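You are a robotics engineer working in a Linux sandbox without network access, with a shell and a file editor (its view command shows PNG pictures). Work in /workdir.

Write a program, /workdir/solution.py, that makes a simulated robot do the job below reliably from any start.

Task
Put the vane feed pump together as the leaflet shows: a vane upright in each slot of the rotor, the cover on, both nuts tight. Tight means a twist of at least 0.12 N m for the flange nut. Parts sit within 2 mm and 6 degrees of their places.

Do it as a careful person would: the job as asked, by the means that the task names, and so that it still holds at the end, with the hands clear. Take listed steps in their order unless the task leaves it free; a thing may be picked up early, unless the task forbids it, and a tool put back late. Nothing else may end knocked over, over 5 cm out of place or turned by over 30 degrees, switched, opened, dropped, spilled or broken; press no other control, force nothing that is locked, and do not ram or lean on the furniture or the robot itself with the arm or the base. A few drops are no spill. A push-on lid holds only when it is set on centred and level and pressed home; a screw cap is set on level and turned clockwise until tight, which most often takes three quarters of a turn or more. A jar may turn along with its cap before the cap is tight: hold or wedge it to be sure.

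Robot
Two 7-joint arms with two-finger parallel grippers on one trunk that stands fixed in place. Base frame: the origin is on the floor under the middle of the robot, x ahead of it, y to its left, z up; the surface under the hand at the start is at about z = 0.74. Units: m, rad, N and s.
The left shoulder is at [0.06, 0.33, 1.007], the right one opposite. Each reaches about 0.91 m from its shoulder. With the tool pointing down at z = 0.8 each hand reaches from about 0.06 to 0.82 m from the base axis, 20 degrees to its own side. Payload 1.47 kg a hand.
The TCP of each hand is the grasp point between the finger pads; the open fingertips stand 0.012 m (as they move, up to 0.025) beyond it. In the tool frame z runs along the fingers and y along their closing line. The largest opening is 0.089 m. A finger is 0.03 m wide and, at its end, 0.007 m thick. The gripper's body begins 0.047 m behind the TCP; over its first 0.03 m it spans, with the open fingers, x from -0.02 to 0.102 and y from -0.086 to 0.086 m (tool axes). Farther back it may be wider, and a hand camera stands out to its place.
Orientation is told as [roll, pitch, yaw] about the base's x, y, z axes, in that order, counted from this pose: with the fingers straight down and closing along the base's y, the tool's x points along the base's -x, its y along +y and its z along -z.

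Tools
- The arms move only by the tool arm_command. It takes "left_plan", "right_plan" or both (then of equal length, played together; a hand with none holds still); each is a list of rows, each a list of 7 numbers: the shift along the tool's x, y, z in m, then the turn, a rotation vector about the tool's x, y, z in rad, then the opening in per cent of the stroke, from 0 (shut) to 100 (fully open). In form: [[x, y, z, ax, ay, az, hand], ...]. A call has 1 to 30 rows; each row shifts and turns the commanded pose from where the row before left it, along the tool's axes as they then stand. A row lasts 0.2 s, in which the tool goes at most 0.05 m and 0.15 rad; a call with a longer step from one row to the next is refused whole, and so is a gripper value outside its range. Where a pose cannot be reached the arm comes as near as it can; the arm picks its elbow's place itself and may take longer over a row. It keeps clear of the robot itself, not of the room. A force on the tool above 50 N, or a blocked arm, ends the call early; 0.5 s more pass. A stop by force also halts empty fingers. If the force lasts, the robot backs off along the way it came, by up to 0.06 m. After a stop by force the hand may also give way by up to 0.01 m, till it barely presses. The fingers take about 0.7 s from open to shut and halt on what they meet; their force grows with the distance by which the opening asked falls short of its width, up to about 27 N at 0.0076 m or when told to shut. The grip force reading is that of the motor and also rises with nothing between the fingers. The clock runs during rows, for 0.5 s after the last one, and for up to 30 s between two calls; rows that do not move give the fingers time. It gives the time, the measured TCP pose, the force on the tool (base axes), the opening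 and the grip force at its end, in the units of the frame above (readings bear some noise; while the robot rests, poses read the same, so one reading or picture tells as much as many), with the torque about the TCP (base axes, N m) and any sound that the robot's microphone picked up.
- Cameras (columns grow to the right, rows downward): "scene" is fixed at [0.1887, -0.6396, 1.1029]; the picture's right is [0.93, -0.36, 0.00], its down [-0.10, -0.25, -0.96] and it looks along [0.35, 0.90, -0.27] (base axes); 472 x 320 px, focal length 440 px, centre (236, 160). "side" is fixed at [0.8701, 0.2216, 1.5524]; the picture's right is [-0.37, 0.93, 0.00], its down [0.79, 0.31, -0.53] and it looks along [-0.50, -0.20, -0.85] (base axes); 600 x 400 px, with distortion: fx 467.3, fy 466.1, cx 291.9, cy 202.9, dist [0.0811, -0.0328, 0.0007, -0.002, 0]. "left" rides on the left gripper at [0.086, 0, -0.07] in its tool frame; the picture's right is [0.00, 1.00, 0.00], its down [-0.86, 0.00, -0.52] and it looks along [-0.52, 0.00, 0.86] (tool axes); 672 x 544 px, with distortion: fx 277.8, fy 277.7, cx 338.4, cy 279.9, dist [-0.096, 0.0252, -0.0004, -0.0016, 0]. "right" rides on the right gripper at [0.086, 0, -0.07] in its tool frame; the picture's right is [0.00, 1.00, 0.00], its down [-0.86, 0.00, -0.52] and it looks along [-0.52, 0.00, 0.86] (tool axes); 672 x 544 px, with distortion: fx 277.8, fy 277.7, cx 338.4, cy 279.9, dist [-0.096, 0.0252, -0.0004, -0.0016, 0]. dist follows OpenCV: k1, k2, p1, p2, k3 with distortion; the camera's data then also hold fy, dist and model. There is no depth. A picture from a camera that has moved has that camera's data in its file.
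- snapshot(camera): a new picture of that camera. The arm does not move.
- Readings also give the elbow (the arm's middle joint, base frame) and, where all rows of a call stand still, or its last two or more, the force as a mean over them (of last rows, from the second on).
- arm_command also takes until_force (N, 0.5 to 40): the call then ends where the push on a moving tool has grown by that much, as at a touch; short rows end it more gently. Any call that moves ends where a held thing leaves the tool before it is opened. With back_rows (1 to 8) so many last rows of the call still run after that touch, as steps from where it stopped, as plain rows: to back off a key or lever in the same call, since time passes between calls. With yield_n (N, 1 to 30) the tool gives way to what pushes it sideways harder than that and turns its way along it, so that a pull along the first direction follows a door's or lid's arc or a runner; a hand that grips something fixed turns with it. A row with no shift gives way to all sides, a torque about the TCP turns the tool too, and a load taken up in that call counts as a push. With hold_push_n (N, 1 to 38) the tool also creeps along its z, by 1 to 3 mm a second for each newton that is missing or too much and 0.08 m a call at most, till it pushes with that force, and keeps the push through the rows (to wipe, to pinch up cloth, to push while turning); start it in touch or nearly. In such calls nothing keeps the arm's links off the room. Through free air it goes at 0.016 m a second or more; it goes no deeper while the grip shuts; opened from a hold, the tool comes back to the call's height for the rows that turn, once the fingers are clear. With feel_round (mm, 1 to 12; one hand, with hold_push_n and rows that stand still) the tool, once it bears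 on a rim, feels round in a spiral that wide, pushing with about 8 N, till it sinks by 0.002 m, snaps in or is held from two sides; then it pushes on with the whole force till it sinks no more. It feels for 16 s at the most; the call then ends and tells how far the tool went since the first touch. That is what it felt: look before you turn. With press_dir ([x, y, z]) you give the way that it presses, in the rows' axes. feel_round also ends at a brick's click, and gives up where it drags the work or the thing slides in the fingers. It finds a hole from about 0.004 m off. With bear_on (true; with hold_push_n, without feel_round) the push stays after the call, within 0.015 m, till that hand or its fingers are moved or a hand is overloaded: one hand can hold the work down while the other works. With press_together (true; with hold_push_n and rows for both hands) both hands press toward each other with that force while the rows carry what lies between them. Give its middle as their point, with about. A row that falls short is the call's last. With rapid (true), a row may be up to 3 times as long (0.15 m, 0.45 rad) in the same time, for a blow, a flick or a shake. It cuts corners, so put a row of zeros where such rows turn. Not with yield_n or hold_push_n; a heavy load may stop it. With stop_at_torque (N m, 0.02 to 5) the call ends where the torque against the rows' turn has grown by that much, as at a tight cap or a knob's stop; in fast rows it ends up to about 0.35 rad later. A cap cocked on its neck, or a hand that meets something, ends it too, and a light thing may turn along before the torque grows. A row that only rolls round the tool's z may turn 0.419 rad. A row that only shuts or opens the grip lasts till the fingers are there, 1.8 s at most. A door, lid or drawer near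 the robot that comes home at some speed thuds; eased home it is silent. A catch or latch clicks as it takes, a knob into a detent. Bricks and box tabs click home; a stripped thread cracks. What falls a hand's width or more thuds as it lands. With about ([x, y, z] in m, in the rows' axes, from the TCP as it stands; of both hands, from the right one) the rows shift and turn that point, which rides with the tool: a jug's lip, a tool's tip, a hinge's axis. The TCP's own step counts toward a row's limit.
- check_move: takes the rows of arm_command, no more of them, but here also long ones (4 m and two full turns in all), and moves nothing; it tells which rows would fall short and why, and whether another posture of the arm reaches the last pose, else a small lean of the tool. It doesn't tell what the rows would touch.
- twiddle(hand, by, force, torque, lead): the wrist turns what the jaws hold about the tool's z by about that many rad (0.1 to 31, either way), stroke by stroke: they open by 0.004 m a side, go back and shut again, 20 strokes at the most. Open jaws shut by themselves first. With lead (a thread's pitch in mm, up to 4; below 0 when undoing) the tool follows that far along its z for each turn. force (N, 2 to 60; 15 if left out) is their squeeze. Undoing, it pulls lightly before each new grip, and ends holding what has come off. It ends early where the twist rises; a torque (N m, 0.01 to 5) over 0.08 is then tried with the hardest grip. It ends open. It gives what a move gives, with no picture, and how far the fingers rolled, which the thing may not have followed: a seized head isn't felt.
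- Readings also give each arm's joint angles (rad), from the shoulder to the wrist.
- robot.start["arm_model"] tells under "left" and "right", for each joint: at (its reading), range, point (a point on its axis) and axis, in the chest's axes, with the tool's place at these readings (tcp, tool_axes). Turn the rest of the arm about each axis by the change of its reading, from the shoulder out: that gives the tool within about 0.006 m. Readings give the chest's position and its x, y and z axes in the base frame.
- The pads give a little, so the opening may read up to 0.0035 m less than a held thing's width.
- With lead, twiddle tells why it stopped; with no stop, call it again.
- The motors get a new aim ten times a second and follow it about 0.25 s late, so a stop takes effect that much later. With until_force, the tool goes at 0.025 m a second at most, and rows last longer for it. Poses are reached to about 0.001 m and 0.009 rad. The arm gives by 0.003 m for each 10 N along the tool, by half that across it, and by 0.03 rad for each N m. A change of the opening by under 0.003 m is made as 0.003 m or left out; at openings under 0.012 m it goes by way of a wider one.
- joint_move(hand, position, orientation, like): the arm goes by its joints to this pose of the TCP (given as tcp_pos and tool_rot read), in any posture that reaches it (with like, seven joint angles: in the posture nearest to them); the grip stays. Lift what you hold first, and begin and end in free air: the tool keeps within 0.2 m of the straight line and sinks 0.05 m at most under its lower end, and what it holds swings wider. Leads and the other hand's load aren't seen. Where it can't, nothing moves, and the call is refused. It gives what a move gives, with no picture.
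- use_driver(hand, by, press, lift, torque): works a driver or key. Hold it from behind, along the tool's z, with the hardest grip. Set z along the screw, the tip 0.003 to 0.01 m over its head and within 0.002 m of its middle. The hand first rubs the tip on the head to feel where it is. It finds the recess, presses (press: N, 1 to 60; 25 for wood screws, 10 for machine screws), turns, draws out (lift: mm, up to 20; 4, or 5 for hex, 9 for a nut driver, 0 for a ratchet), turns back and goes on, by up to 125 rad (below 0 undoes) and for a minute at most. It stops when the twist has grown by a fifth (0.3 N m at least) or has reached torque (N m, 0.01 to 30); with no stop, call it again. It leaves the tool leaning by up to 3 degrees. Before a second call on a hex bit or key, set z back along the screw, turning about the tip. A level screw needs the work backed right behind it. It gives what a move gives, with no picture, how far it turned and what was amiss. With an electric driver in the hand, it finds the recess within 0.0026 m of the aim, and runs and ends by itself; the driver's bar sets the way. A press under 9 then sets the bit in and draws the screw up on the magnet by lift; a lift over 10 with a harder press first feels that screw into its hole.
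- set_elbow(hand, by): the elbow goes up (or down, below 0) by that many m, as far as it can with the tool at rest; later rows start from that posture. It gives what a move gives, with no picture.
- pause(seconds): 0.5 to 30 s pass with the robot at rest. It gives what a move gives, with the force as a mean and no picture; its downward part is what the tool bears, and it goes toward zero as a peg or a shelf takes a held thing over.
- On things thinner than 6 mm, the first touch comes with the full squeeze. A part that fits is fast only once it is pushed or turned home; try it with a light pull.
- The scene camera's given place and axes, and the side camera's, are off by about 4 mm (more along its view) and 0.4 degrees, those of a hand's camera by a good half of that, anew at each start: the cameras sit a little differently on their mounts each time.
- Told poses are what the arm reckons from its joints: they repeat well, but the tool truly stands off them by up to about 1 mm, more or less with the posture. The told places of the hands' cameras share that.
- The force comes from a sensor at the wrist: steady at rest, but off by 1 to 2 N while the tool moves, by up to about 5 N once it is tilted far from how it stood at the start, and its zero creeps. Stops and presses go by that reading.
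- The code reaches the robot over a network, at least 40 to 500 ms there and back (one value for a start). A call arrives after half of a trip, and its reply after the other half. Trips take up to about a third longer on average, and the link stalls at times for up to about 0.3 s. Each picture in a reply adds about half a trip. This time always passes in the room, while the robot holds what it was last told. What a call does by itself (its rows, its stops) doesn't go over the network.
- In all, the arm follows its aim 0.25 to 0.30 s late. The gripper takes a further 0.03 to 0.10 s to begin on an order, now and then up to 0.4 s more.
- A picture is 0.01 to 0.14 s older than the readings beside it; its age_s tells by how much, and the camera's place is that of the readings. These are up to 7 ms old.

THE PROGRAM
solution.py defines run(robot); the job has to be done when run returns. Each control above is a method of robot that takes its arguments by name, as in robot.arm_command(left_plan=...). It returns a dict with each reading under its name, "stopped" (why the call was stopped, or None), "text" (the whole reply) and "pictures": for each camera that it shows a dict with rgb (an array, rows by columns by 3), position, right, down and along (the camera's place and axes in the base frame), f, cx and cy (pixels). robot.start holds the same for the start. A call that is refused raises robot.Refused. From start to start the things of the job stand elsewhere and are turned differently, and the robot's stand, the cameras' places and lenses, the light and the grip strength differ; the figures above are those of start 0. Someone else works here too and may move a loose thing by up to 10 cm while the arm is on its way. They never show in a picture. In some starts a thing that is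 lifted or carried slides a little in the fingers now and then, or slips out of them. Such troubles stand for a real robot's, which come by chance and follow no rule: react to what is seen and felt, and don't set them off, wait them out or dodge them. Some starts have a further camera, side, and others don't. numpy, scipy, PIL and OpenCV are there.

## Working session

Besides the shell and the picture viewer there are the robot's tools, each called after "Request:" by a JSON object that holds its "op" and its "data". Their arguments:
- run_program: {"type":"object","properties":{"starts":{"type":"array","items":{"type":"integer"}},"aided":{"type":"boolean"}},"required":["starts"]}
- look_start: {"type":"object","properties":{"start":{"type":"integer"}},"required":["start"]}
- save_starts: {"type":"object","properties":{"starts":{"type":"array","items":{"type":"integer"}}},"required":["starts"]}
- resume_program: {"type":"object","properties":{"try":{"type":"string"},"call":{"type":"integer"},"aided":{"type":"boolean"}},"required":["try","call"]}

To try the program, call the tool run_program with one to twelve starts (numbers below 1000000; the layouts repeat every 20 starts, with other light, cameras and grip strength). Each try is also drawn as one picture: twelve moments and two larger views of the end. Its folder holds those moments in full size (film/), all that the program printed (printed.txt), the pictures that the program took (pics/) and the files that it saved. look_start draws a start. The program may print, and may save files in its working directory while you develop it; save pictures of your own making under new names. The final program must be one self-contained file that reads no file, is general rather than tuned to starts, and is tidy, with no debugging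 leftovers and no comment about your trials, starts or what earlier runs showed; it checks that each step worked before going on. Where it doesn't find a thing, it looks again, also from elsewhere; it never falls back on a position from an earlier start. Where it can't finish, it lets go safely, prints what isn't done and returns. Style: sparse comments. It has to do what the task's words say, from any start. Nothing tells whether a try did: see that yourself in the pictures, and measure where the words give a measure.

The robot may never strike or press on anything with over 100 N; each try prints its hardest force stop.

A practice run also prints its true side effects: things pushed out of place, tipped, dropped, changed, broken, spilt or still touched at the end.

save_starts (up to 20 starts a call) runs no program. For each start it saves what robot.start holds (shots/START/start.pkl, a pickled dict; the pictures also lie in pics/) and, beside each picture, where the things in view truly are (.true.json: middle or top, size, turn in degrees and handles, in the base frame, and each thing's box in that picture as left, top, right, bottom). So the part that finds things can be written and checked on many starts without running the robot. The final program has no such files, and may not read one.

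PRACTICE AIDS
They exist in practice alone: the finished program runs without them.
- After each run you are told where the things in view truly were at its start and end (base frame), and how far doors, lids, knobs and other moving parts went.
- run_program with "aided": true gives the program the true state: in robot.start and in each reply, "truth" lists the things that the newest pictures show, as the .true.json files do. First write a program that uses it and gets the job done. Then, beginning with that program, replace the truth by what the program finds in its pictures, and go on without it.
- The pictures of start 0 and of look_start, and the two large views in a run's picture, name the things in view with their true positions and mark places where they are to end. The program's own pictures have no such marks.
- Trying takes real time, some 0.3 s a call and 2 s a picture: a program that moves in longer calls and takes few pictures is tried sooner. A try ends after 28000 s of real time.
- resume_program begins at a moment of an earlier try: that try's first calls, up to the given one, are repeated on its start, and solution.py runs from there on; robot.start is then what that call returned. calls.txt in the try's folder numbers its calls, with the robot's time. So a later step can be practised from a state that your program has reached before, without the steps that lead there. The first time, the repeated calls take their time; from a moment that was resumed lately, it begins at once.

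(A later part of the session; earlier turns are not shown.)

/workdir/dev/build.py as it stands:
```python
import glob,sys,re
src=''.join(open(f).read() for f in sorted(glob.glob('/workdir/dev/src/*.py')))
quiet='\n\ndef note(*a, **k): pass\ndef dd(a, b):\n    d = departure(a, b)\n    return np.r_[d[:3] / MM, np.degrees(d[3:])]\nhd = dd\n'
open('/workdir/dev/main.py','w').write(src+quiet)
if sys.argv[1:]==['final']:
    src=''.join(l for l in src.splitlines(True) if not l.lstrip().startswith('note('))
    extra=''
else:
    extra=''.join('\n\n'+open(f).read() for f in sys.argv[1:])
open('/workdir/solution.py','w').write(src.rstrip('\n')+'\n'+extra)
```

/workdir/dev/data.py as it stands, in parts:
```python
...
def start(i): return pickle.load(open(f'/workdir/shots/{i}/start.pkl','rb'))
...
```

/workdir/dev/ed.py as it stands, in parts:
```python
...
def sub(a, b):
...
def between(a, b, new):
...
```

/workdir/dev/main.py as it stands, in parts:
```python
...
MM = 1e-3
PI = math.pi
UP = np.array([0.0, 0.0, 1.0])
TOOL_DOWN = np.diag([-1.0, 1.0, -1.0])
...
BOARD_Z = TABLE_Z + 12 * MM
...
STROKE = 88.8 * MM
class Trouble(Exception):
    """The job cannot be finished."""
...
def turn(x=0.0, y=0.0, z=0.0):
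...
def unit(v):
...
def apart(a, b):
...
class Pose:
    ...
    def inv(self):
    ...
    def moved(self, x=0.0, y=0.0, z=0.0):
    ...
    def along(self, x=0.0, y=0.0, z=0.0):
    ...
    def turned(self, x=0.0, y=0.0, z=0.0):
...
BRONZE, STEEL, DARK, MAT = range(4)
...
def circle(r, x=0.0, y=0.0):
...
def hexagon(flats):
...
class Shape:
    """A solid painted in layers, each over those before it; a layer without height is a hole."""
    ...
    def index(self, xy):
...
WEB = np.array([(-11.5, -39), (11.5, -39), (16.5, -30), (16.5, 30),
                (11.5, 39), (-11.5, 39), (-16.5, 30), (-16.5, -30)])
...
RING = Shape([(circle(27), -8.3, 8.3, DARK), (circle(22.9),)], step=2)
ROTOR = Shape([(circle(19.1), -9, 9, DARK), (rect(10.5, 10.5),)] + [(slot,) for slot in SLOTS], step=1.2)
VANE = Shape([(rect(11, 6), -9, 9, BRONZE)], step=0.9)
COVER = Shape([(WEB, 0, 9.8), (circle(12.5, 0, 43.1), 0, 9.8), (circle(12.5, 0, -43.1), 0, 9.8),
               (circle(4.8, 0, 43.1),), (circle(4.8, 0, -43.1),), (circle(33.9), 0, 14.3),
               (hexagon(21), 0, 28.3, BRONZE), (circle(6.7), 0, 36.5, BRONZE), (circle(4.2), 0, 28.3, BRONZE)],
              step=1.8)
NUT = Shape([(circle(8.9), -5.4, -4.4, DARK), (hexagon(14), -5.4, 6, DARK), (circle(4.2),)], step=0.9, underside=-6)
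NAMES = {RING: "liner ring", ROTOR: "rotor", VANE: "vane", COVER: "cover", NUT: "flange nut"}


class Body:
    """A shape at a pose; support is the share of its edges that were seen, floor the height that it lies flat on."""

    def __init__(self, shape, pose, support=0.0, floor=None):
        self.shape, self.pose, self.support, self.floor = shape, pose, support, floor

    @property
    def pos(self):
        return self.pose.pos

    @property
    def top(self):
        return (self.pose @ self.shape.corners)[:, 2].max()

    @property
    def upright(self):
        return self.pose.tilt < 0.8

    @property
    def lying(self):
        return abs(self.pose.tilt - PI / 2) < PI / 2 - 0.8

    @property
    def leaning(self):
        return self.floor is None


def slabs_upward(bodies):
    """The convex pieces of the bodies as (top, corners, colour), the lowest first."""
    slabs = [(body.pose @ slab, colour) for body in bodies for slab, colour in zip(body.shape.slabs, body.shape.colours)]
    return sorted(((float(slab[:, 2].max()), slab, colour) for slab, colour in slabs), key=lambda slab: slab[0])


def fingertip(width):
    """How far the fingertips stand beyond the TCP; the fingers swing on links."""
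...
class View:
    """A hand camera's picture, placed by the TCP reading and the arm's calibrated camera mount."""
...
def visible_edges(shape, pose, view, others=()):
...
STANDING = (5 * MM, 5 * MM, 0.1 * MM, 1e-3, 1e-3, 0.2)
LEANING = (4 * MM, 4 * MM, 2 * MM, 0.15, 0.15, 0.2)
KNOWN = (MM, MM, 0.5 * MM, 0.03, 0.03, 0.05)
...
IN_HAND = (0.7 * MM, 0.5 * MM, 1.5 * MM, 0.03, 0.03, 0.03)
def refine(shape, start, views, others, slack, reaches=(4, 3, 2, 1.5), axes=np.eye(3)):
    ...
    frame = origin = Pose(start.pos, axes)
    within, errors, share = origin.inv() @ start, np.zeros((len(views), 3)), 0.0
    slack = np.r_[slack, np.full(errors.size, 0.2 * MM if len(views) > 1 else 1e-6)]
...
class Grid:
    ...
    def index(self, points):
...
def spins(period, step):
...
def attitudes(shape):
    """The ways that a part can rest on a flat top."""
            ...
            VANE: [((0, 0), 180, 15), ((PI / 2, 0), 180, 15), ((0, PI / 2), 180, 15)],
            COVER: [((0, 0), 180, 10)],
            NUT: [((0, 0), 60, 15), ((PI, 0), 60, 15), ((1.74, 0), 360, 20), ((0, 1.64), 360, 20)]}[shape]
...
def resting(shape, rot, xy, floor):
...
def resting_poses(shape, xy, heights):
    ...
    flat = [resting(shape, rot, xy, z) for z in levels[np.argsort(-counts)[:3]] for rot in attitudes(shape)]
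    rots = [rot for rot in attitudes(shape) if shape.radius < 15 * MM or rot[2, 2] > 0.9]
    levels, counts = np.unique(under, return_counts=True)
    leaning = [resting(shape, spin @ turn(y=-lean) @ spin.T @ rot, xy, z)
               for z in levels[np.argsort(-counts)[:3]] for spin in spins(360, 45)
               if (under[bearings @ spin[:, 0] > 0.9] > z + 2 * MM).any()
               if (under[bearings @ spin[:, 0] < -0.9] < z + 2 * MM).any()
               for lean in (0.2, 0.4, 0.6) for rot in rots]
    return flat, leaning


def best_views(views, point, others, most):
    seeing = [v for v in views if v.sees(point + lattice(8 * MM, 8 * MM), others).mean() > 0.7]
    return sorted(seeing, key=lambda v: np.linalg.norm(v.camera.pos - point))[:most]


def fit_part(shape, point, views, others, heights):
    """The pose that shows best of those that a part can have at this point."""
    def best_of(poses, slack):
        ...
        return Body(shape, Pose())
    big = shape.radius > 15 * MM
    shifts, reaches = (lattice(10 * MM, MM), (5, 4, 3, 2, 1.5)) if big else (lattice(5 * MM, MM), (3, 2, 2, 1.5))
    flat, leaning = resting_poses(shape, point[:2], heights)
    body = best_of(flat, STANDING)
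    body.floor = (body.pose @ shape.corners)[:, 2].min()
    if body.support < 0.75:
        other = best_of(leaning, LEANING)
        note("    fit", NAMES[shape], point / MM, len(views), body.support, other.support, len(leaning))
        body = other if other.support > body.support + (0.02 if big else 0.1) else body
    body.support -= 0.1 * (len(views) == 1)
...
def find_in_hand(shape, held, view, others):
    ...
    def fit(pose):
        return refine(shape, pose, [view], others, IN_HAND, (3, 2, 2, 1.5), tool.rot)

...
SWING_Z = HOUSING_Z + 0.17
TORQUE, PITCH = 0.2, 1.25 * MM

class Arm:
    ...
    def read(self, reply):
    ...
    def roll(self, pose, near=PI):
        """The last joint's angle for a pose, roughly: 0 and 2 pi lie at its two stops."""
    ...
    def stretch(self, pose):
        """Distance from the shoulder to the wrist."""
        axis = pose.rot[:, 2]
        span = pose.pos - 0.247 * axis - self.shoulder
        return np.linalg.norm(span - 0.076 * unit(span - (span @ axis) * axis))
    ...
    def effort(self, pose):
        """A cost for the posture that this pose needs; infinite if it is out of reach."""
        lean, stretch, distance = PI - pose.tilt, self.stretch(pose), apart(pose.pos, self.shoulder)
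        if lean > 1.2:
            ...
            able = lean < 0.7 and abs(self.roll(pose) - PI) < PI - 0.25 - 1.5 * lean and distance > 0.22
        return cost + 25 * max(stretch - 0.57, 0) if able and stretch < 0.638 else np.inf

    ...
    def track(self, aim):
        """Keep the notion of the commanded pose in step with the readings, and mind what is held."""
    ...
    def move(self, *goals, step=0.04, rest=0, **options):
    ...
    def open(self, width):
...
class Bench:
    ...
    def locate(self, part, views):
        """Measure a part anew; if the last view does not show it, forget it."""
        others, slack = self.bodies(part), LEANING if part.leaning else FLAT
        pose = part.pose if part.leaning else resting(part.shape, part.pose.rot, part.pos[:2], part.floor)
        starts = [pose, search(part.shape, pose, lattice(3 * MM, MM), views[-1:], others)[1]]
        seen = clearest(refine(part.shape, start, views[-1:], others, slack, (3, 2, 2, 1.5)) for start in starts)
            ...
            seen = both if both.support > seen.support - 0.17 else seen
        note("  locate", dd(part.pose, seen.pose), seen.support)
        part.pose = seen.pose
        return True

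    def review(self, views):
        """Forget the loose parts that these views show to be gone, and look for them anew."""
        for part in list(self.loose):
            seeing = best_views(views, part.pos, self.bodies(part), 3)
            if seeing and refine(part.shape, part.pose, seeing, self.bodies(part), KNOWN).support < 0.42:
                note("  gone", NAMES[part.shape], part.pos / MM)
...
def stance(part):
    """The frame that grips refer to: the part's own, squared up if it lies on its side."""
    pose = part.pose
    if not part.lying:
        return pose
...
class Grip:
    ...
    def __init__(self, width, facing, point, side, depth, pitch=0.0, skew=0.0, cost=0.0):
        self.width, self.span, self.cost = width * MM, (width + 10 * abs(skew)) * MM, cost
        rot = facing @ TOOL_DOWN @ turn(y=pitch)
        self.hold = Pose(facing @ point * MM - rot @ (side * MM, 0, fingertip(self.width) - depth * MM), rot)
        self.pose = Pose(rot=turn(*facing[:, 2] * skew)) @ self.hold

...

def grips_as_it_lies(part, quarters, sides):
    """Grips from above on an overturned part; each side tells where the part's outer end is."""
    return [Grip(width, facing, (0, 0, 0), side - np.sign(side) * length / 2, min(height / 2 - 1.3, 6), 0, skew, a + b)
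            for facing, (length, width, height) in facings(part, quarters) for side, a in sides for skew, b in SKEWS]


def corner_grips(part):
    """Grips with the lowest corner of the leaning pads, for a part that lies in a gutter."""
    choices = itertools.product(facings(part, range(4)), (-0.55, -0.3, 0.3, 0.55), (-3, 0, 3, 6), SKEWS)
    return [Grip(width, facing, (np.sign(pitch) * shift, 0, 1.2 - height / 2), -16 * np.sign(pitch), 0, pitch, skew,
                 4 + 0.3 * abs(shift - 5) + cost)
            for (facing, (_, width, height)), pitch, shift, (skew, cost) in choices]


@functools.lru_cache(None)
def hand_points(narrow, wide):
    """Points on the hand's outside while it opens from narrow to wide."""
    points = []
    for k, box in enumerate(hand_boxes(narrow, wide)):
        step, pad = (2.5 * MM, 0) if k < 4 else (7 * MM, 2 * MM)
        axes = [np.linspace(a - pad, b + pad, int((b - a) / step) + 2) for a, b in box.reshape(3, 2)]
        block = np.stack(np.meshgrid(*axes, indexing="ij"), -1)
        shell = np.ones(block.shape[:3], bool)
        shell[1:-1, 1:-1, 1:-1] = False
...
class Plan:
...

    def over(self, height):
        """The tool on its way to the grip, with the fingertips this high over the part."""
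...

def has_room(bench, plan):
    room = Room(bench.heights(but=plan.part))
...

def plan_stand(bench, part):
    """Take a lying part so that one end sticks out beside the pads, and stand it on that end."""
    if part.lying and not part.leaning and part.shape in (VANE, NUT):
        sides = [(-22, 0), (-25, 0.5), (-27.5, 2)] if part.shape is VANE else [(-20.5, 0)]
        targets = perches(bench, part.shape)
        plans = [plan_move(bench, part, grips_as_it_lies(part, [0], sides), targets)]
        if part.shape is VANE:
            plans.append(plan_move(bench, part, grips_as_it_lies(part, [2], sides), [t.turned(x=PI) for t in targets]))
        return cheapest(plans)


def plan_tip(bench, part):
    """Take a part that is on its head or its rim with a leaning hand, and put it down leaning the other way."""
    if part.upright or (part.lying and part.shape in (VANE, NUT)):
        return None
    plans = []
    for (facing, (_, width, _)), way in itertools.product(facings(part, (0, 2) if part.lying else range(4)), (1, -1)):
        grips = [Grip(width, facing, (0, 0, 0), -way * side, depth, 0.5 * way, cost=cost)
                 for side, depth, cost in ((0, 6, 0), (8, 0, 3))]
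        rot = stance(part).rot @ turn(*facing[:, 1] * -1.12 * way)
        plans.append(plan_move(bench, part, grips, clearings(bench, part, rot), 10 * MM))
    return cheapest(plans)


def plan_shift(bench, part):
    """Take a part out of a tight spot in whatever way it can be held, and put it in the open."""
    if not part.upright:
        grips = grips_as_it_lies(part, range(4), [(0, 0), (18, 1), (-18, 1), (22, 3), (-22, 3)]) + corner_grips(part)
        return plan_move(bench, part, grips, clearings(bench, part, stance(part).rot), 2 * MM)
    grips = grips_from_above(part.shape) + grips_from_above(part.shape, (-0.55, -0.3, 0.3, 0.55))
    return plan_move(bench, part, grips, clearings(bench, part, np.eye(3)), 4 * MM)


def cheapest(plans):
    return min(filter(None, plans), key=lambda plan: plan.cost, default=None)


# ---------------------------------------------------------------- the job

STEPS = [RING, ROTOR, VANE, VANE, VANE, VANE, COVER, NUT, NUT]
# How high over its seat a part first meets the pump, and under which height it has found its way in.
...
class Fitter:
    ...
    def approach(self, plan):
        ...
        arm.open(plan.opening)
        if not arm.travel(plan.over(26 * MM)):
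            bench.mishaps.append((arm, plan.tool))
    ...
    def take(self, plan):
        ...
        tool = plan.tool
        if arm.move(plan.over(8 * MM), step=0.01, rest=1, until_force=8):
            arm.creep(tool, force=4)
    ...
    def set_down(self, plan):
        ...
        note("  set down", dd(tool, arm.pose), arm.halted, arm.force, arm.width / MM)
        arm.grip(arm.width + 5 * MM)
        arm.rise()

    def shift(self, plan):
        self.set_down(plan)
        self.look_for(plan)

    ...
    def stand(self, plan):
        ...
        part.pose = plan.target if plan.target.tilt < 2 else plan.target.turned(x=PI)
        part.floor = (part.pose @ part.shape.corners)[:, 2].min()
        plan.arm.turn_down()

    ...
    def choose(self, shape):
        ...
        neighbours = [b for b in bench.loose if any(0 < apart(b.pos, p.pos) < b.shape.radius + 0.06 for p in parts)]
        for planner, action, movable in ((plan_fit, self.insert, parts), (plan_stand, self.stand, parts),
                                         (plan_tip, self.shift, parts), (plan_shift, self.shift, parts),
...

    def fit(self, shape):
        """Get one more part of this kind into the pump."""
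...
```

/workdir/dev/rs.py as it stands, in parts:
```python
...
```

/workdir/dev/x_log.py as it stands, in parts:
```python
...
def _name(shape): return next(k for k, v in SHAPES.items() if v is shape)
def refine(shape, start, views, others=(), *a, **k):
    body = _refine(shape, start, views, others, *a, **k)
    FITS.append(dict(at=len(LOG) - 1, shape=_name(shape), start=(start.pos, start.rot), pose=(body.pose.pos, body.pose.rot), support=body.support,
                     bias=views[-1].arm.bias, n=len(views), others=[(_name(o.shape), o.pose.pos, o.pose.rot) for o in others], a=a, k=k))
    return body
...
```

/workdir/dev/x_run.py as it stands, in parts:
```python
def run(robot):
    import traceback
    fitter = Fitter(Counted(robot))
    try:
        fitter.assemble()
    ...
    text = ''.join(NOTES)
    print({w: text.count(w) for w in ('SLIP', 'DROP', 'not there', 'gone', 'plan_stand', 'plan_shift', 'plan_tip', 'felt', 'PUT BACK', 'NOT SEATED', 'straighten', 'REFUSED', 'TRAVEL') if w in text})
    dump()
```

```bash
cd /workdir/dev; cat > e1.py <<'E'
from ed import *
sub('''COVER = Shape([(WEB, 0, 9.8), (circle(12.5, 0, 43.1), 0, 9.8), (circle(12.5, 0, -43.1), 0, 9.8),
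               (circle(4.8, 0, 43.1),), (circle(4.8, 0, -43.1),), (circle(33.9), 0, 14.3),
               (hexagon(21), 0, 28.3, BRONZE), (circle(6.7), 0, 36.5, BRONZE), (circle(4.2), 0, 28.3, BRONZE)],
              step=1.8)''','''COVER = Shape([(WEB, 0, 9.8), (circle(12.5, 0, 43.1), 0, 9.8), (circle(12.5, 0, -43.1), 0, 9.8),
               (circle(4.8, 0, 43.1),), (circle(4.8, 0, -43.1),), (circle(33.9), 0, 14.3), (circle(27.4), 8, 14.3),
               (hexagon(21), 8, 28.3, BRONZE), (circle(6.7), 8, 36.5, BRONZE), (circle(4.2), 8, 28.3, BRONZE)],
              step=1.8)''')
between('class Body:','def slabs_upward','''class Body:
    """A shape at a pose; support is the share of its edges that were seen, floor the height that it rests on."""

    def __init__(self, shape, pose, support=0.0):
        self.shape, self.pose, self.support = shape, pose, support
        self.floor, self.leaning = self.foot[2], False

    @property
    def pos(self):
        return self.pose.pos

    @property
    def corners(self):
        return self.pose @ self.shape.corners

    @property
    def foot(self):
        return min(self.corners, key=lambda corner: corner[2])

    @property
    def top(self):
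        return self.corners[:, 2].max()

    @property
    def upright(self):
        return self.pose.tilt < 0.8

    @property
    def lying(self):
        return abs(self.pose.tilt - PI / 2) < PI / 2 - 0.8


''')
sub('''        return min(self.corners, key=lambda corner: corner[2])''','''        corners = self.corners
        return corners[corners[:, 2].argmin()]''')
sub('LEANING = (4 * MM, 4 * MM, 2 * MM, 0.15, 0.15, 0.2)','LEANING = (4 * MM, 4 * MM, 0.5 * MM, 0.15, 0.15, 0.2)')
between('def refine(','    within, errors','''def refine(shape, start, views, others, slack, reaches=(4, 3, 2, 1.5), origin=None):
    """Move a shape until its edges lie on those in the pictures; slack is how far off it may be, at its foot or in
    the given frame.

    Where there are several views, each may be misplaced a little.
    """
    frame = origin = origin or Pose(Body(shape, start).foot if slack is LEANING else start.pos)
''')
sub('''        return refine(shape, pose, [view], others, IN_HAND, (3, 2, 2, 1.5), tool.rot)''','''        return refine(shape, pose, [view], others, IN_HAND, (3, 2, 2, 1.5), Pose(pose.pos, tool.rot))''')
sub('''            COVER: [((0, 0), 180, 10)],''','''            COVER: [((0, 0), 180, 10), ((PI, 0), 180, 15)],''')
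between('''    rots = [rot for rot in attitudes(shape) if shape.radius''','def best_views','''    levels, counts = np.unique(under, return_counts=True)
    big, leaning = shape.radius > 15 * MM, []
    for z, spin in itertools.product(levels[np.argsort(-counts)[:3]], spins(360, 45)):
        high, side = under > z + 2 * MM, bearings @ spin[:, 0]
        propped = high[side > 0.9].any() and not high[side < -0.9].all()
        leaning += [resting(shape, spin @ turn(y=-lean) @ spin.T @ rot, xy, z)
                    for rot in attitudes(shape) if not big or abs(rot[2, 2]) > 0.9
                    if propped or (shape is COVER and rot[2, 2] < 0)
                    for lean in np.arange(0.2, 1.2 if big else 0.7, 0.22)]
    return flat, leaning


''')
sub('''    body.floor = (body.pose @ shape.corners)[:, 2].min()
    if body.support < 0.75:
        other = best_of(leaning, LEANING)
''','''    if body.support < 0.75:
        other = best_of(leaning, LEANING)
        other.leaning = True
''')
sub('''        pose = part.pose if part.leaning else resting(part.shape, part.pose.rot, part.pos[:2], part.floor)
''','''        pose = resting(part.shape, part.pose.rot, part.pos[:2], part.floor)
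''')
sub('''        """Measure a part anew; if the last view does not show it, forget it."""
''','''        """Measure a part anew; False if the last view does not show it as it was taken to lie."""
''')
sub('''        note("  locate", dd(part.pose, seen.pose), seen.support)
        part.pose = seen.pose
''','''        note("  locate", dd(part.pose, seen.pose), seen.support)
        part.pose = seen.pose
        if part.leaning and part.shape in SMALL:
            anew = fit_part(part.shape, part.pos, views, others, self.heights(but=part))
            if not anew.leaning and anew.support > max(SURE, seen.support - 0.2):
                note("  flat after all", anew.pos / MM, anew.support)
                self.loose[self.loose.index(part)] = anew
                return False
''')
sub('''NAMES = {''','''SMALL = (VANE, NUT)
NAMES = {''')
sub('big, leaning = shape.radius > 15 * MM, []','big, leaning = shape not in SMALL, []')
sub('    big = shape.radius > 15 * MM\n','    big = shape not in SMALL\n')
sub('''        part.floor = (part.pose @ part.shape.corners)[:, 2].min()
''','''        part.floor = part.foot[2]
''')
between('''        lean, stretch, distance = PI''','''        return cost + 25''','''        lean, stretch, roll = PI - pose.tilt, self.stretch(pose), abs(self.roll(pose) - PI)
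        if lean > 1.2:
            slew = abs(self.slew(pose))
            cost, able = 4 * abs(slew - 0.9), 0.6 < slew < 1.25
        else:
            cramped = apart(pose @ (0, 0, -WRIST), self.shoulder) < 0.22
            cost, able = 0.15 * roll, lean < 0.95 and roll < PI - 0.25 - 1.3 * lean and not cramped
''')
sub('span = pose.pos - 0.247 * axis','span = pose.pos - WRIST * axis')
sub('TORQUE, PITCH = 0.2','WRIST = 0.247\nTORQUE, PITCH = 0.2')
sub('''squared up if it lies on its side."""
    pose = part.pose
    if not part.lying:''','''squared up if it is small and lies on its side."""
    pose = part.pose
    if not (part.lying and part.shape in SMALL):''')
sub('''        rot = facing @ TOOL_DOWN @ turn(y=pitch)
''','''        self.way, rot = facing[:, 2], facing @ TOOL_DOWN @ turn(y=pitch)
''')
sub('Pose(rot=turn(*facing[:, 2] * skew))','Pose(rot=turn(*self.way * skew))')
between('def grips_as_it_lies','@functools.lru_cache','''def grips_as_it_lies(part, quarters, sides):
    """Grips from above on an overturned part."""
    return [Grip(width, facing, (0, 0, 0), side, min(height / 2 - 1.3, 6), 0, skew, a + b)
            for facing, (_, width, height) in facings(part, quarters) for side, a in sides for skew, b in SKEWS]


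def corner_grips(part):
    """Grips with the lowest corner of the leaning pads, for a part that lies in a gutter."""
    choices = itertools.product(facings(part, range(4)), (-0.55, -0.3, 0.3, 0.55), (-3, 0, 3, 6), SKEWS)
    return [Grip(width, facing, (np.sign(pitch) * shift, 0, 1.6 - height / 2), -16 * np.sign(pitch), 0, pitch, skew,
                 4 + 0.3 * abs(shift - 5) + cost)
            for (facing, (_, width, height)), pitch, shift, (skew, cost) in choices]


def grips_from_beneath():
    """Grips on the cover that lies on its back: across its middle, or on an ear."""
    places = [(67.8, a + b, 0, abs(b) / 25) for a in (90, 270) for b in (0, -25, 25)]
    places += [(25, a, x, 2) for a in (90, 270) for x in (-43.1, 43.1)]
    return [Grip(width, turn(z=math.radians(spin)) @ turn(x=PI), (x, 0, 0), side, depth, cost=a + b + c)
            for width, spin, x, a in places for side, b in ((0, 0), (8, 1), (-8, 1)) for depth, c in ((9, 0), (6, 1))]


''')
between('''    def over(self, height):''','def has_room','''    def over(self, height=0.0):
        """The tool backed off from the grip till the fingertips are clear of the part, and this much higher."""
        tool, way = self.tool, stance(self.part).rot @ self.grip.way
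        depth = ((self.part.corners - tool @ (0, 0, fingertip(self.grip.width))) @ way).max()
        return tool.moved(*way * (depth + 8 * MM)).moved(z=height)


''')
sub('plan.over(26 * MM)','plan.over(18 * MM)')
sub('plan.over(8 * MM)','plan.over()')
between('def plan_stand','def cheapest','''def plan_stand(bench, part):
    """Take a lying part so that one end sticks out beside the pads, and stand it on that end."""
    if not part.lying or part.leaning or part.shape not in SMALL:
        return None
    sides = [(-13, 0), (-16, 0.5), (-18.5, 2)] if part.shape is VANE else [(-14.5, 0)]
    targets = perches(bench, part.shape)
    plans = [plan_move(bench, part, grips_as_it_lies(part, [0], sides), targets)]
    if part.shape is VANE:
        plans.append(plan_move(bench, part, grips_as_it_lies(part, [2], sides), [t.turned(x=PI) for t in targets]))
    return cheapest(plans)


def plan_topple(bench, part):
    """Take a nut that is on its head with a leaning hand, and put it down leaning the other way, on its side."""
    if part.shape is not NUT or part.upright or part.lying:
        return None
    plans = []
    for (facing, (_, width, _)), way in itertools.product(facings(part, range(4)), (1, -1)):
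        grips = [Grip(width, facing, (0, 0, 0), -way * side, depth, 0.5 * way, cost=cost)
                 for side, depth, cost in ((0, 6, 0), (8, 0, 3))]
        rot = part.pose.rot @ turn(*facing[:, 1] * -1.12 * way)
        plans.append(plan_move(bench, part, grips, clearings(bench, part, rot), 10 * MM))
    return cheapest(plans)


def plan_lay(bench, part):
    """Pinch the highest edge of a round part that is on its rim or its back, and lay it over till it falls flat."""
    if part.upright or part.shape in SMALL:
        return None
    thickness, middle, radius = {RING: (17, 0, 27), ROTOR: (18, 0, 19.1), COVER: (14.3, 7.15, 33.9)}[part.shape]
    way = unit(part.pose.rot[2] * (1, 1, 0))
    grips = [Grip(thickness, np.c_[np.cross(face * UP, way), face * UP, way], (0, face * middle, radius), 0, 13)
             for face in (1, -1)]
    return plan_move(bench, part, grips, clearings(bench, part, turn(*np.cross(way, UP) * 0.75)), 4 * MM)


def plan_shift(bench, part):
    """Take a part out of a tight spot in whatever way it can be held, and put it in the open."""
    if part.upright:
        grips = grips_from_above(part.shape) + grips_from_above(part.shape, (-0.55, -0.3, 0.3, 0.55))
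        targets = clearings(bench, part, np.eye(3))
    elif part.shape is COVER:
        grips = grips_from_beneath()
        targets = [pose for pose in clearings(bench, part, turn(y=PI - 0.35)) if pose.rot[0, 2] < -0.2]
    else:
        grips = grips_as_it_lies(part, range(4), [(side, side ** 2 / 80) for side in range(-16, 17, 2)])
        grips += corner_grips(part)
        targets = clearings(bench, part, stance(part).rot)
    return plan_move(bench, part, grips, targets, 4 * MM)


''')
sub('''        arm.grip(arm.width + 5 * MM)
        arm.rise()

    def shift''','''        arm.grip(arm.width + 5 * MM)
        if 2 < arm.aim.tilt < PI - 0.2:
            arm.move(arm.aim.along(z=-25 * MM), step=5 * MM)
        arm.rise()

    def shift''')
between('''        for planner, action, movable in''','''    def fit(self''','''        options, best = [(plan_fit, self.insert, parts, 0), (plan_stand, self.stand, parts, 3),
                         (plan_topple, self.shift, parts, 3), (plan_lay, self.shift, parts, 3),
                         (plan_shift, self.shift, parts, 11), (plan_shift, self.shift, neighbours, 18)], (np.inf,)
        for planner, action, movable, detour in options:
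            plan = cheapest(planner(bench, part) for part in movable) if detour < best[0] else None
            if plan and plan.cost + detour < best[0]:
                best = (plan.cost + detour, plan, action, planner)
        if len(best) == 1:
            raise Trouble(f"the {NAMES[shape]} cannot be gripped where it lies")
        note(NAMES[best[1].part.shape].upper(), best[3].__name__, best[1].arm.hand, best[1].part.pos / MM, "tilt", round(math.degrees(best[1].part.pose.tilt)), "cost", best[1].cost, "grip", best[1].grip.cost, "lift", best[1].lift / MM)
        return best[1:3]

''')
E
python3 e1.py; sed -i "s/'plan_tip'/'plan_topple', 'plan_lay', 'after all'/" x_run.py; python3 build.py x_log.py x_run.py
cat >> rs.py <<'E'
import time
from show import runlog, view_of as _vo
def view_of(e):
    class A: pass
    a=A(); a.hand=e['hand']; a.pose=Pose(e['pos'],e['rot']); a.width=e['width']; a.bias=e['bias']; a.mount=Pose(*e['mount']); a.wood=e['wood']
    return View(dict(e['meta'],rgb=cv2.imdecode(np.frombuffer(e['png'],np.uint8),1)),a)
def load(run,call):
    f,*a=restore(None,run,call); b=f.bench
    for p in b.loose+b.fitted+[b.housing]:
        if 'leaning' not in vars(p):
            p.leaning=p.floor is None
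            p.floor=p.foot[2] if p.leaning else p.floor
    return (f,*a)
def draw(b,views,parts,half=70):
    import show, mont
    mont.mont([show.crop(v,p.pos,half,420/2/half,[visible_edges(p.shape,p.pose,v,b.bodies(p))[0]]) for p in parts for v in views],min(3,len(views)*len(parts)))
def describe(p):
    if not p: return print(None)
    t=p.tool; r=p.target@p.grip.hold; fin=p.target@stance(p.part).inv()@p.part.pose
    print(p.arm.hand,'cost',round(p.cost,1),p.grip.cost,'w',round(p.grip.width/MM,1),'part',p.part.pos/MM,'tip',t@(0,0,fingertip(p.grip.width))/MM,'lean',round(PI-t.tilt,2),round(PI-r.tilt,2),'tilt',round(math.degrees(p.part.pose.tilt)),round(math.degrees(fin.tilt)),'lift',round(p.lift/MM,1),'to',fin.pos/MM)
E
cat > t1.py <<'E'
exec(open('rs.py').read())
f,*_=load('017_start37',247); b=f.bench
describe(f.choose(NUT)[0])
f,*_=load('017_start32',235); b=f.bench; L,F=runlog('017_start32')
V=[view_of(L[k]) for k in (43,44)]
t=time.time(); b.review(V); print(time.time()-t)
c=[p for p in b.loose if p.shape is COVER]
draw(b,V+[view_of(L[46])],c)
describe(f.choose(COVER)[0])
for az in range(0,360,60):
    c[0].pose=resting(COVER,turn(z=math.radians(az))@turn(y=PI-0.68),(0.45,-0.11),BOARD_Z); describe(f.choose(COVER)[0])
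b.loose.remove(c[0])
for shape,rot in ((NUT,turn(x=PI)),(RING,turn(z=.4)@turn(x=PI/2)),(ROTOR,turn(z=2)@turn(x=PI/2))):
    p=Body(shape,resting(shape,rot,(0.44,-0.1),BOARD_Z)); b.loose.append(p); describe(plan_topple(b,p) or plan_lay(b,p)); b.loose.remove(p)
E
python3 t1.py
```

```text
Traceback (most recent call last):
  File "/workdir/dev/t1.py", line 3, in <module>
    describe(f.choose(NUT)[0])
             ~~~~~~~~^^^^^
  File "<string>", line 86, in outer
  File "<string>", line 69, in checkpoint
AttributeError: 'NoneType' object has no attribute 'calls'
```

```bash
cd /workdir/dev; echo 'def checkpoint(*a): pass' >> rs.py; python3 t1.py
```

```text
FLANGE NUT plan_shift left [ 445.   -149.41  747.97] tilt 100 cost 5.52 grip 4.6 lift 0.0
left cost 5.5 4.6 w 17.8 part [ 445.   -149.41  747.97] tip [ 444.84 -160.04  749.04] lean 0.55 0.55 tilt 100 100 lift 0.0 to [471.  215.  760.9]
    fit cover [ 498. -220.  757.] 2 0.31 0.89 1890
    try cover (0, 32, 16) [ 498. -220.] 0.6233678 0.89
  spot cover [ 494.73 -218.12  775.5 ] 154.79 0.89 True
15.404532194137573
COVER plan_shift right [ 494.73 -218.12  775.5 ] tilt 155 cost 1.7 grip 1.0 lift 0.0
right cost 1.7 1.0 w 67.8 part [ 494.73 -218.12  775.5 ] tip [ 496.43 -216.21  770.07] lean 0.44 0.35 tilt 155 160 lift 0.0 to [ 421.   -114.    788.58]
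COVER plan_lay right [ 450.   -110.    784.59] tilt 141 cost 1.49 grip 0.0 lift 0.0
right cost 1.5 0.0 w 14.3 part [ 450.   -110.    784.59] tip [ 470.75 -110.    792.18] lean 0.89 0.82 tilt 141 43 lift 0.0 to [ 421.   -114.    775.11]
COVER plan_shift right [ 450.   -110.    784.59] tilt 141 cost 2.41 grip 2 lift 0.0
right cost 2.4 2 w 25.0 part [ 450.   -110.    784.59] tip [ 490.16 -126.65  777.6 ] lean 0.68 0.35 tilt 141 160 lift 0.0 to [ 421.   -114.    788.58]
COVER plan_shift right [ 450.   -110.    784.59] tilt 141 cost 2.18 grip 2 lift 0.0
right cost 2.2 2 w 25.0 part [ 450.   -110.    784.59] tip [484.5  -83.55 777.6 ] lean 0.68 0.35 tilt 141 160 lift 0.0 to [ 421.   -114.    788.58]
COVER plan_lay right [ 450.   -110.    784.59] tilt 141 cost 0.31 grip 0.0 lift 0.0
right cost 0.3 0.0 w 14.3 part [ 450.   -110.    784.59] tip [ 429.25 -110.    792.18] lean 0.89 0.82 tilt 141 43 lift 0.0 to [ 421.   -114.    775.11]
COVER plan_lay right [ 450.   -110.    784.59] tilt 141 cost 0.31 grip 0.0 lift 0.0
right cost 0.3 0.0 w 14.3 part [ 450.   -110.    784.59] tip [ 439.63 -127.97  792.18] lean 0.89 0.82 tilt 141 43 lift 0.0 to [ 421.   -114.    775.11]
COVER plan_lay right [ 450.   -110.    784.59] tilt 141 cost 0.1 grip 0.0 lift 0.0
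right cost 0.1 0.0 w 14.3 part [ 450.   -110.    784.59] tip [ 460.37 -127.97  792.18] lean 0.89 0.82 tilt 141 43 lift 0.0 to [ 421.   -114.    775.11]
right cost 3.2 3 w 17.8 part [ 440. -100.  758.] tip [ 432.98 -100.    761.84] lean 0.5 0.62 tilt 180 116 lift 4.2 to [ 423.   -114.    761.89]
right cost 0.1 0.0 w 17.0 part [ 440. -100.  779.] tip [ 440. -100.  793.] lean 0.0 0.82 tilt 90 43 lift 2.1 to [ 423.   -114.    776.48]
right cost 0.4 0.0 w 18.0 part [ 440.  -100.   771.1] tip [ 440.  -100.   777.2] lean 0.0 0.82 tilt 90 43 lift 0.0 to [ 423.  -114.   771.6]
```

View /workdir/dev/m0.png

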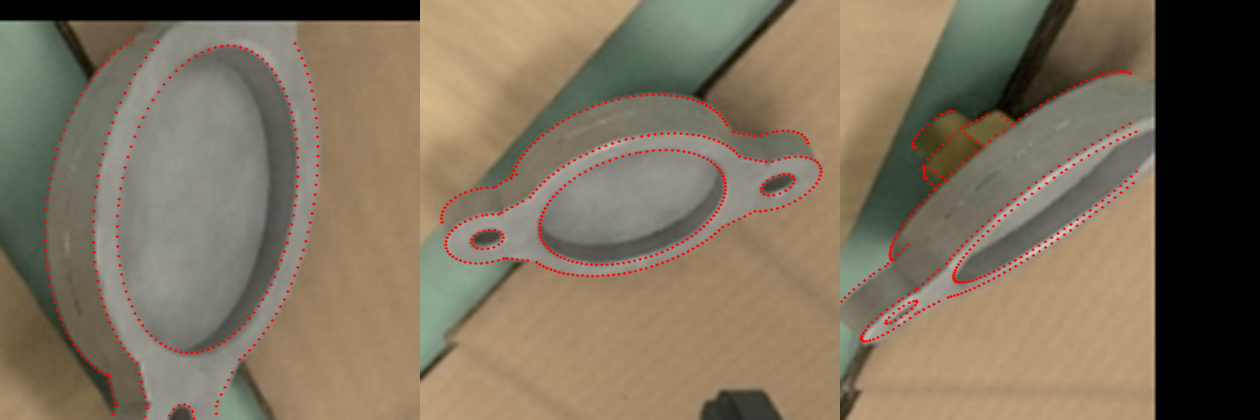

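```bash
cd /workdir/dev; cat > res <<'E'
#!/bin/bash
# res RUN CALL [extra.py]
cat > x_res.py <<F
def first(robot):
    fitter, name, *args = restore(robot, '$1', $2)
    b = fitter.bench
    for p in b.loose + b.fitted + [b.housing]:
        if 'leaning' not in vars(p):
            p.leaning = p.floor is None
            p.floor = p.foot[2] if p.leaning else p.floor
    return fitter
F
python3 build.py x_log.py x_run.py x_res.py $3
E
chmod +x res; python3 - <<'E'
s=open('x_run.py').read()
s=s.replace("def run(robot):","def first(robot):\n    return Fitter(Counted(robot))\ndef run(robot):").replace("    fitter = Fitter(Counted(robot))\n","    fitter = first(robot)\n")
open('x_run.py','w').write(s)
E
./res 017_start32 235
```

```text
(no output)
```

Request:
{"op": "resume_program", "data": {"try": "017_start32", "call": 235}}

```text
start 32: the program crashed; ended at 1171 s after 201 calls; force stops 0; side effects: none; picture: runs/019_start32/film.png
truly, at the start (base frame, m): liner ring middle [0.586, 0.17, 0.756], turned 25.0 degrees; slotted rotor middle [0.334, 0.107, 0.755], turned -163.0 degrees; bronze vane middle [0.444, 0.191, 0.761], turned 161.0 degrees; bronze vane middle [0.379, 0.094, 0.761], turned -133.0 degrees; bronze vane middle [0.354, -0.076, 0.761], turned -151.0 degrees; bronze vane middle [0.415, -0.205, 0.743], turned -17.0 degrees; feed pump cover middle [0.528, -0.176, 0.77], turned 178.0 degrees; flange nut middle [0.38, 0.182, 0.758], turned -167.0 degrees; flange nut middle [0.409, 0.102, 0.758], turned 72.0 degrees; brown carton left wall middle [0.46, -0.295, 0.748], turned to 2.0 degrees (shut 90.0, open 0.0); brown carton left bottom flap middle [0.375, -0.295, 0.748], turned to 0.0 degrees (shut 90.0, open 0.0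); brown carton middle [0.46, -0.325, 0.742], turned -90.0 degrees; brown carton left top flap middle [0.545, -0.295, 0.748], turned to 0.0 degrees (shut 90.0, open 0.0); brown carton front bottom flap middle [0.371, -0.325, 0.742], turned to 0.0 degrees (shut 90.0, open 0.0); feed pump housing middle [0.495, 0.025, 0.795], turned -90.0 degrees; brown carton front top flap middle [0.549, -0.325, 0.742], turned to 0.0 degrees (shut 90.0, open 0.0)
truly, at the end (base frame, m): liner ring middle [0.495, 0.025, 0.811], turned -32.0 degrees; slotted rotor middle [0.497, 0.025, 0.811], turned 179.0 degrees; bronze vane middle [0.483, 0.025, 0.811], turned -178.0 degrees; bronze vane middle [0.511, 0.025, 0.811], turned 179.0 degrees; bronze vane middle [0.497, 0.011, 0.811], turned -91.0 degrees; bronze vane middle [0.497, 0.04, 0.811], turned 89.0 degrees; feed pump cover middle [0.495, 0.025, 0.83], turned -91.0 degrees; flange nut middle [0.495, -0.018, 0.828], turned 120.0 degrees; flange nut middle [0.495, 0.068, 0.828], turned 7.0 degrees; brown carton left bottom flap middle [0.375, -0.295, 0.748], turned to 0.0 degrees (shut 90.0, open 0.0); brown carton front bottom flap middle [0.371, -0.325, 0.742], turned to 0.0 degrees (shut 90.0, open 0.0); folded grey t-shirt middle [0.473, 0.401, 0.769], turned -89.0 degrees; brown carton back bottom flap middle [0.371, -0.475, 0.751], turned to 0.0 degrees (shut 90.0, open 0.0); brown carton left wall middle [0.46, -0.295, 0.748], turned to 2.0 degrees (shut 90.0, open 0.0); brown carton middle [0.46, -0.325, 0.742], turned -90.0 degrees; folded grey t-shirt middle [0.491, 0.406, 0.749], turned -91.0 degrees
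truly, parts that move: brown carton left wall turns from 90 (shut) to 0 (open) degrees: 2 at the start, 2 to 2 on the way, 2 at the end; brown carton left bottom flap turns from 90 (shut) to 0 (open) degrees: 0 at the start, 0 to 0 on the way, 0 at the end; brown carton left top flap turns from 90 (shut) to 0 (open) degrees: 0 at the start, 0 to 0 on the way, -0 at the end; brown carton front bottom flap turns from 90 (shut) to 0 (open) degrees: 0 at the start, 0 to 0 on the way, 0 at the end; brown carton front top flap turns from 90 (shut) to 0 (open) degrees: 0 at the start, 0 to 0 on the way, 0 at the end; brown carton back bottom flap turns from 90 (shut) to 0 (open) degrees: 0 at the start, 0 to 0 on the way, 0 at the end
DONE 435
{'plan_shift': 1, 'plan_lay': 1, 'straighten': 1}
Traceback (most recent call last):
  File "solution.py", line 1809, in run
    dump()
    ~~~~^^
  File "solution.py", line 1777, in dump
    _dump()
    ~~~~~^^
  File "solution.py", line 1730, in dump
    pickle.dump(FITS, open('fits.pkl', 'wb'))
    ~~~~~~~~~~~^^^^^^^^^^^^^^^^^^^^^^^^^^^^^^
_pickle.PicklingError: Can't pickle <class '<run_path>.Pose'>: import of module '<run_path>' failed
```

```bash
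cd /workdir/dev; sed -i 's/, a=a, k=k))/))/' x_log.py; cat > x_drop.py <<'E'
RNG = None
_command = Arm.command
def command(self, poses, **options):
    global RNG
    clock = self.robot.last.get('clock', 0)
    if RNG is None:
        RNG = np.random.default_rng(int(self.robot.start['pictures']['left']['rgb'].sum()) + self.robot.calls)
    if not self.load:
        self.drop_at = None
    elif getattr(self, 'drop_at', None) is None:
        self.drop_at = clock + RNG.uniform(1.5, 6.5) if RNG.random() < 0.55 else 1e9
    if self.load and (self.drop_at - clock) / 0.2 < len(poses) - 2:
        k = max(0, int((self.drop_at - clock) / 0.2))
        poses = (poses + [poses[-1]] * 3)[:k + 4]
        rows = self.rows(poses)
        for row in rows[k:]:
            row[6] = min(100.0, 100 * (self.width + 12 * MM) / STROKE)
        self.asked, self.drop_at = rows[-1][6], None
        self.read(self.robot.arm_command(**{self.hand + "_plan": rows}))
        note('  DROP', poses[k + 1].pos / MM)
        return self.track(poses[-1])
    _command(self, poses, **options)
Arm.command = command
E
python3 build.py x_log.py x_run.py x_drop.py
```

```text
(no output)
```

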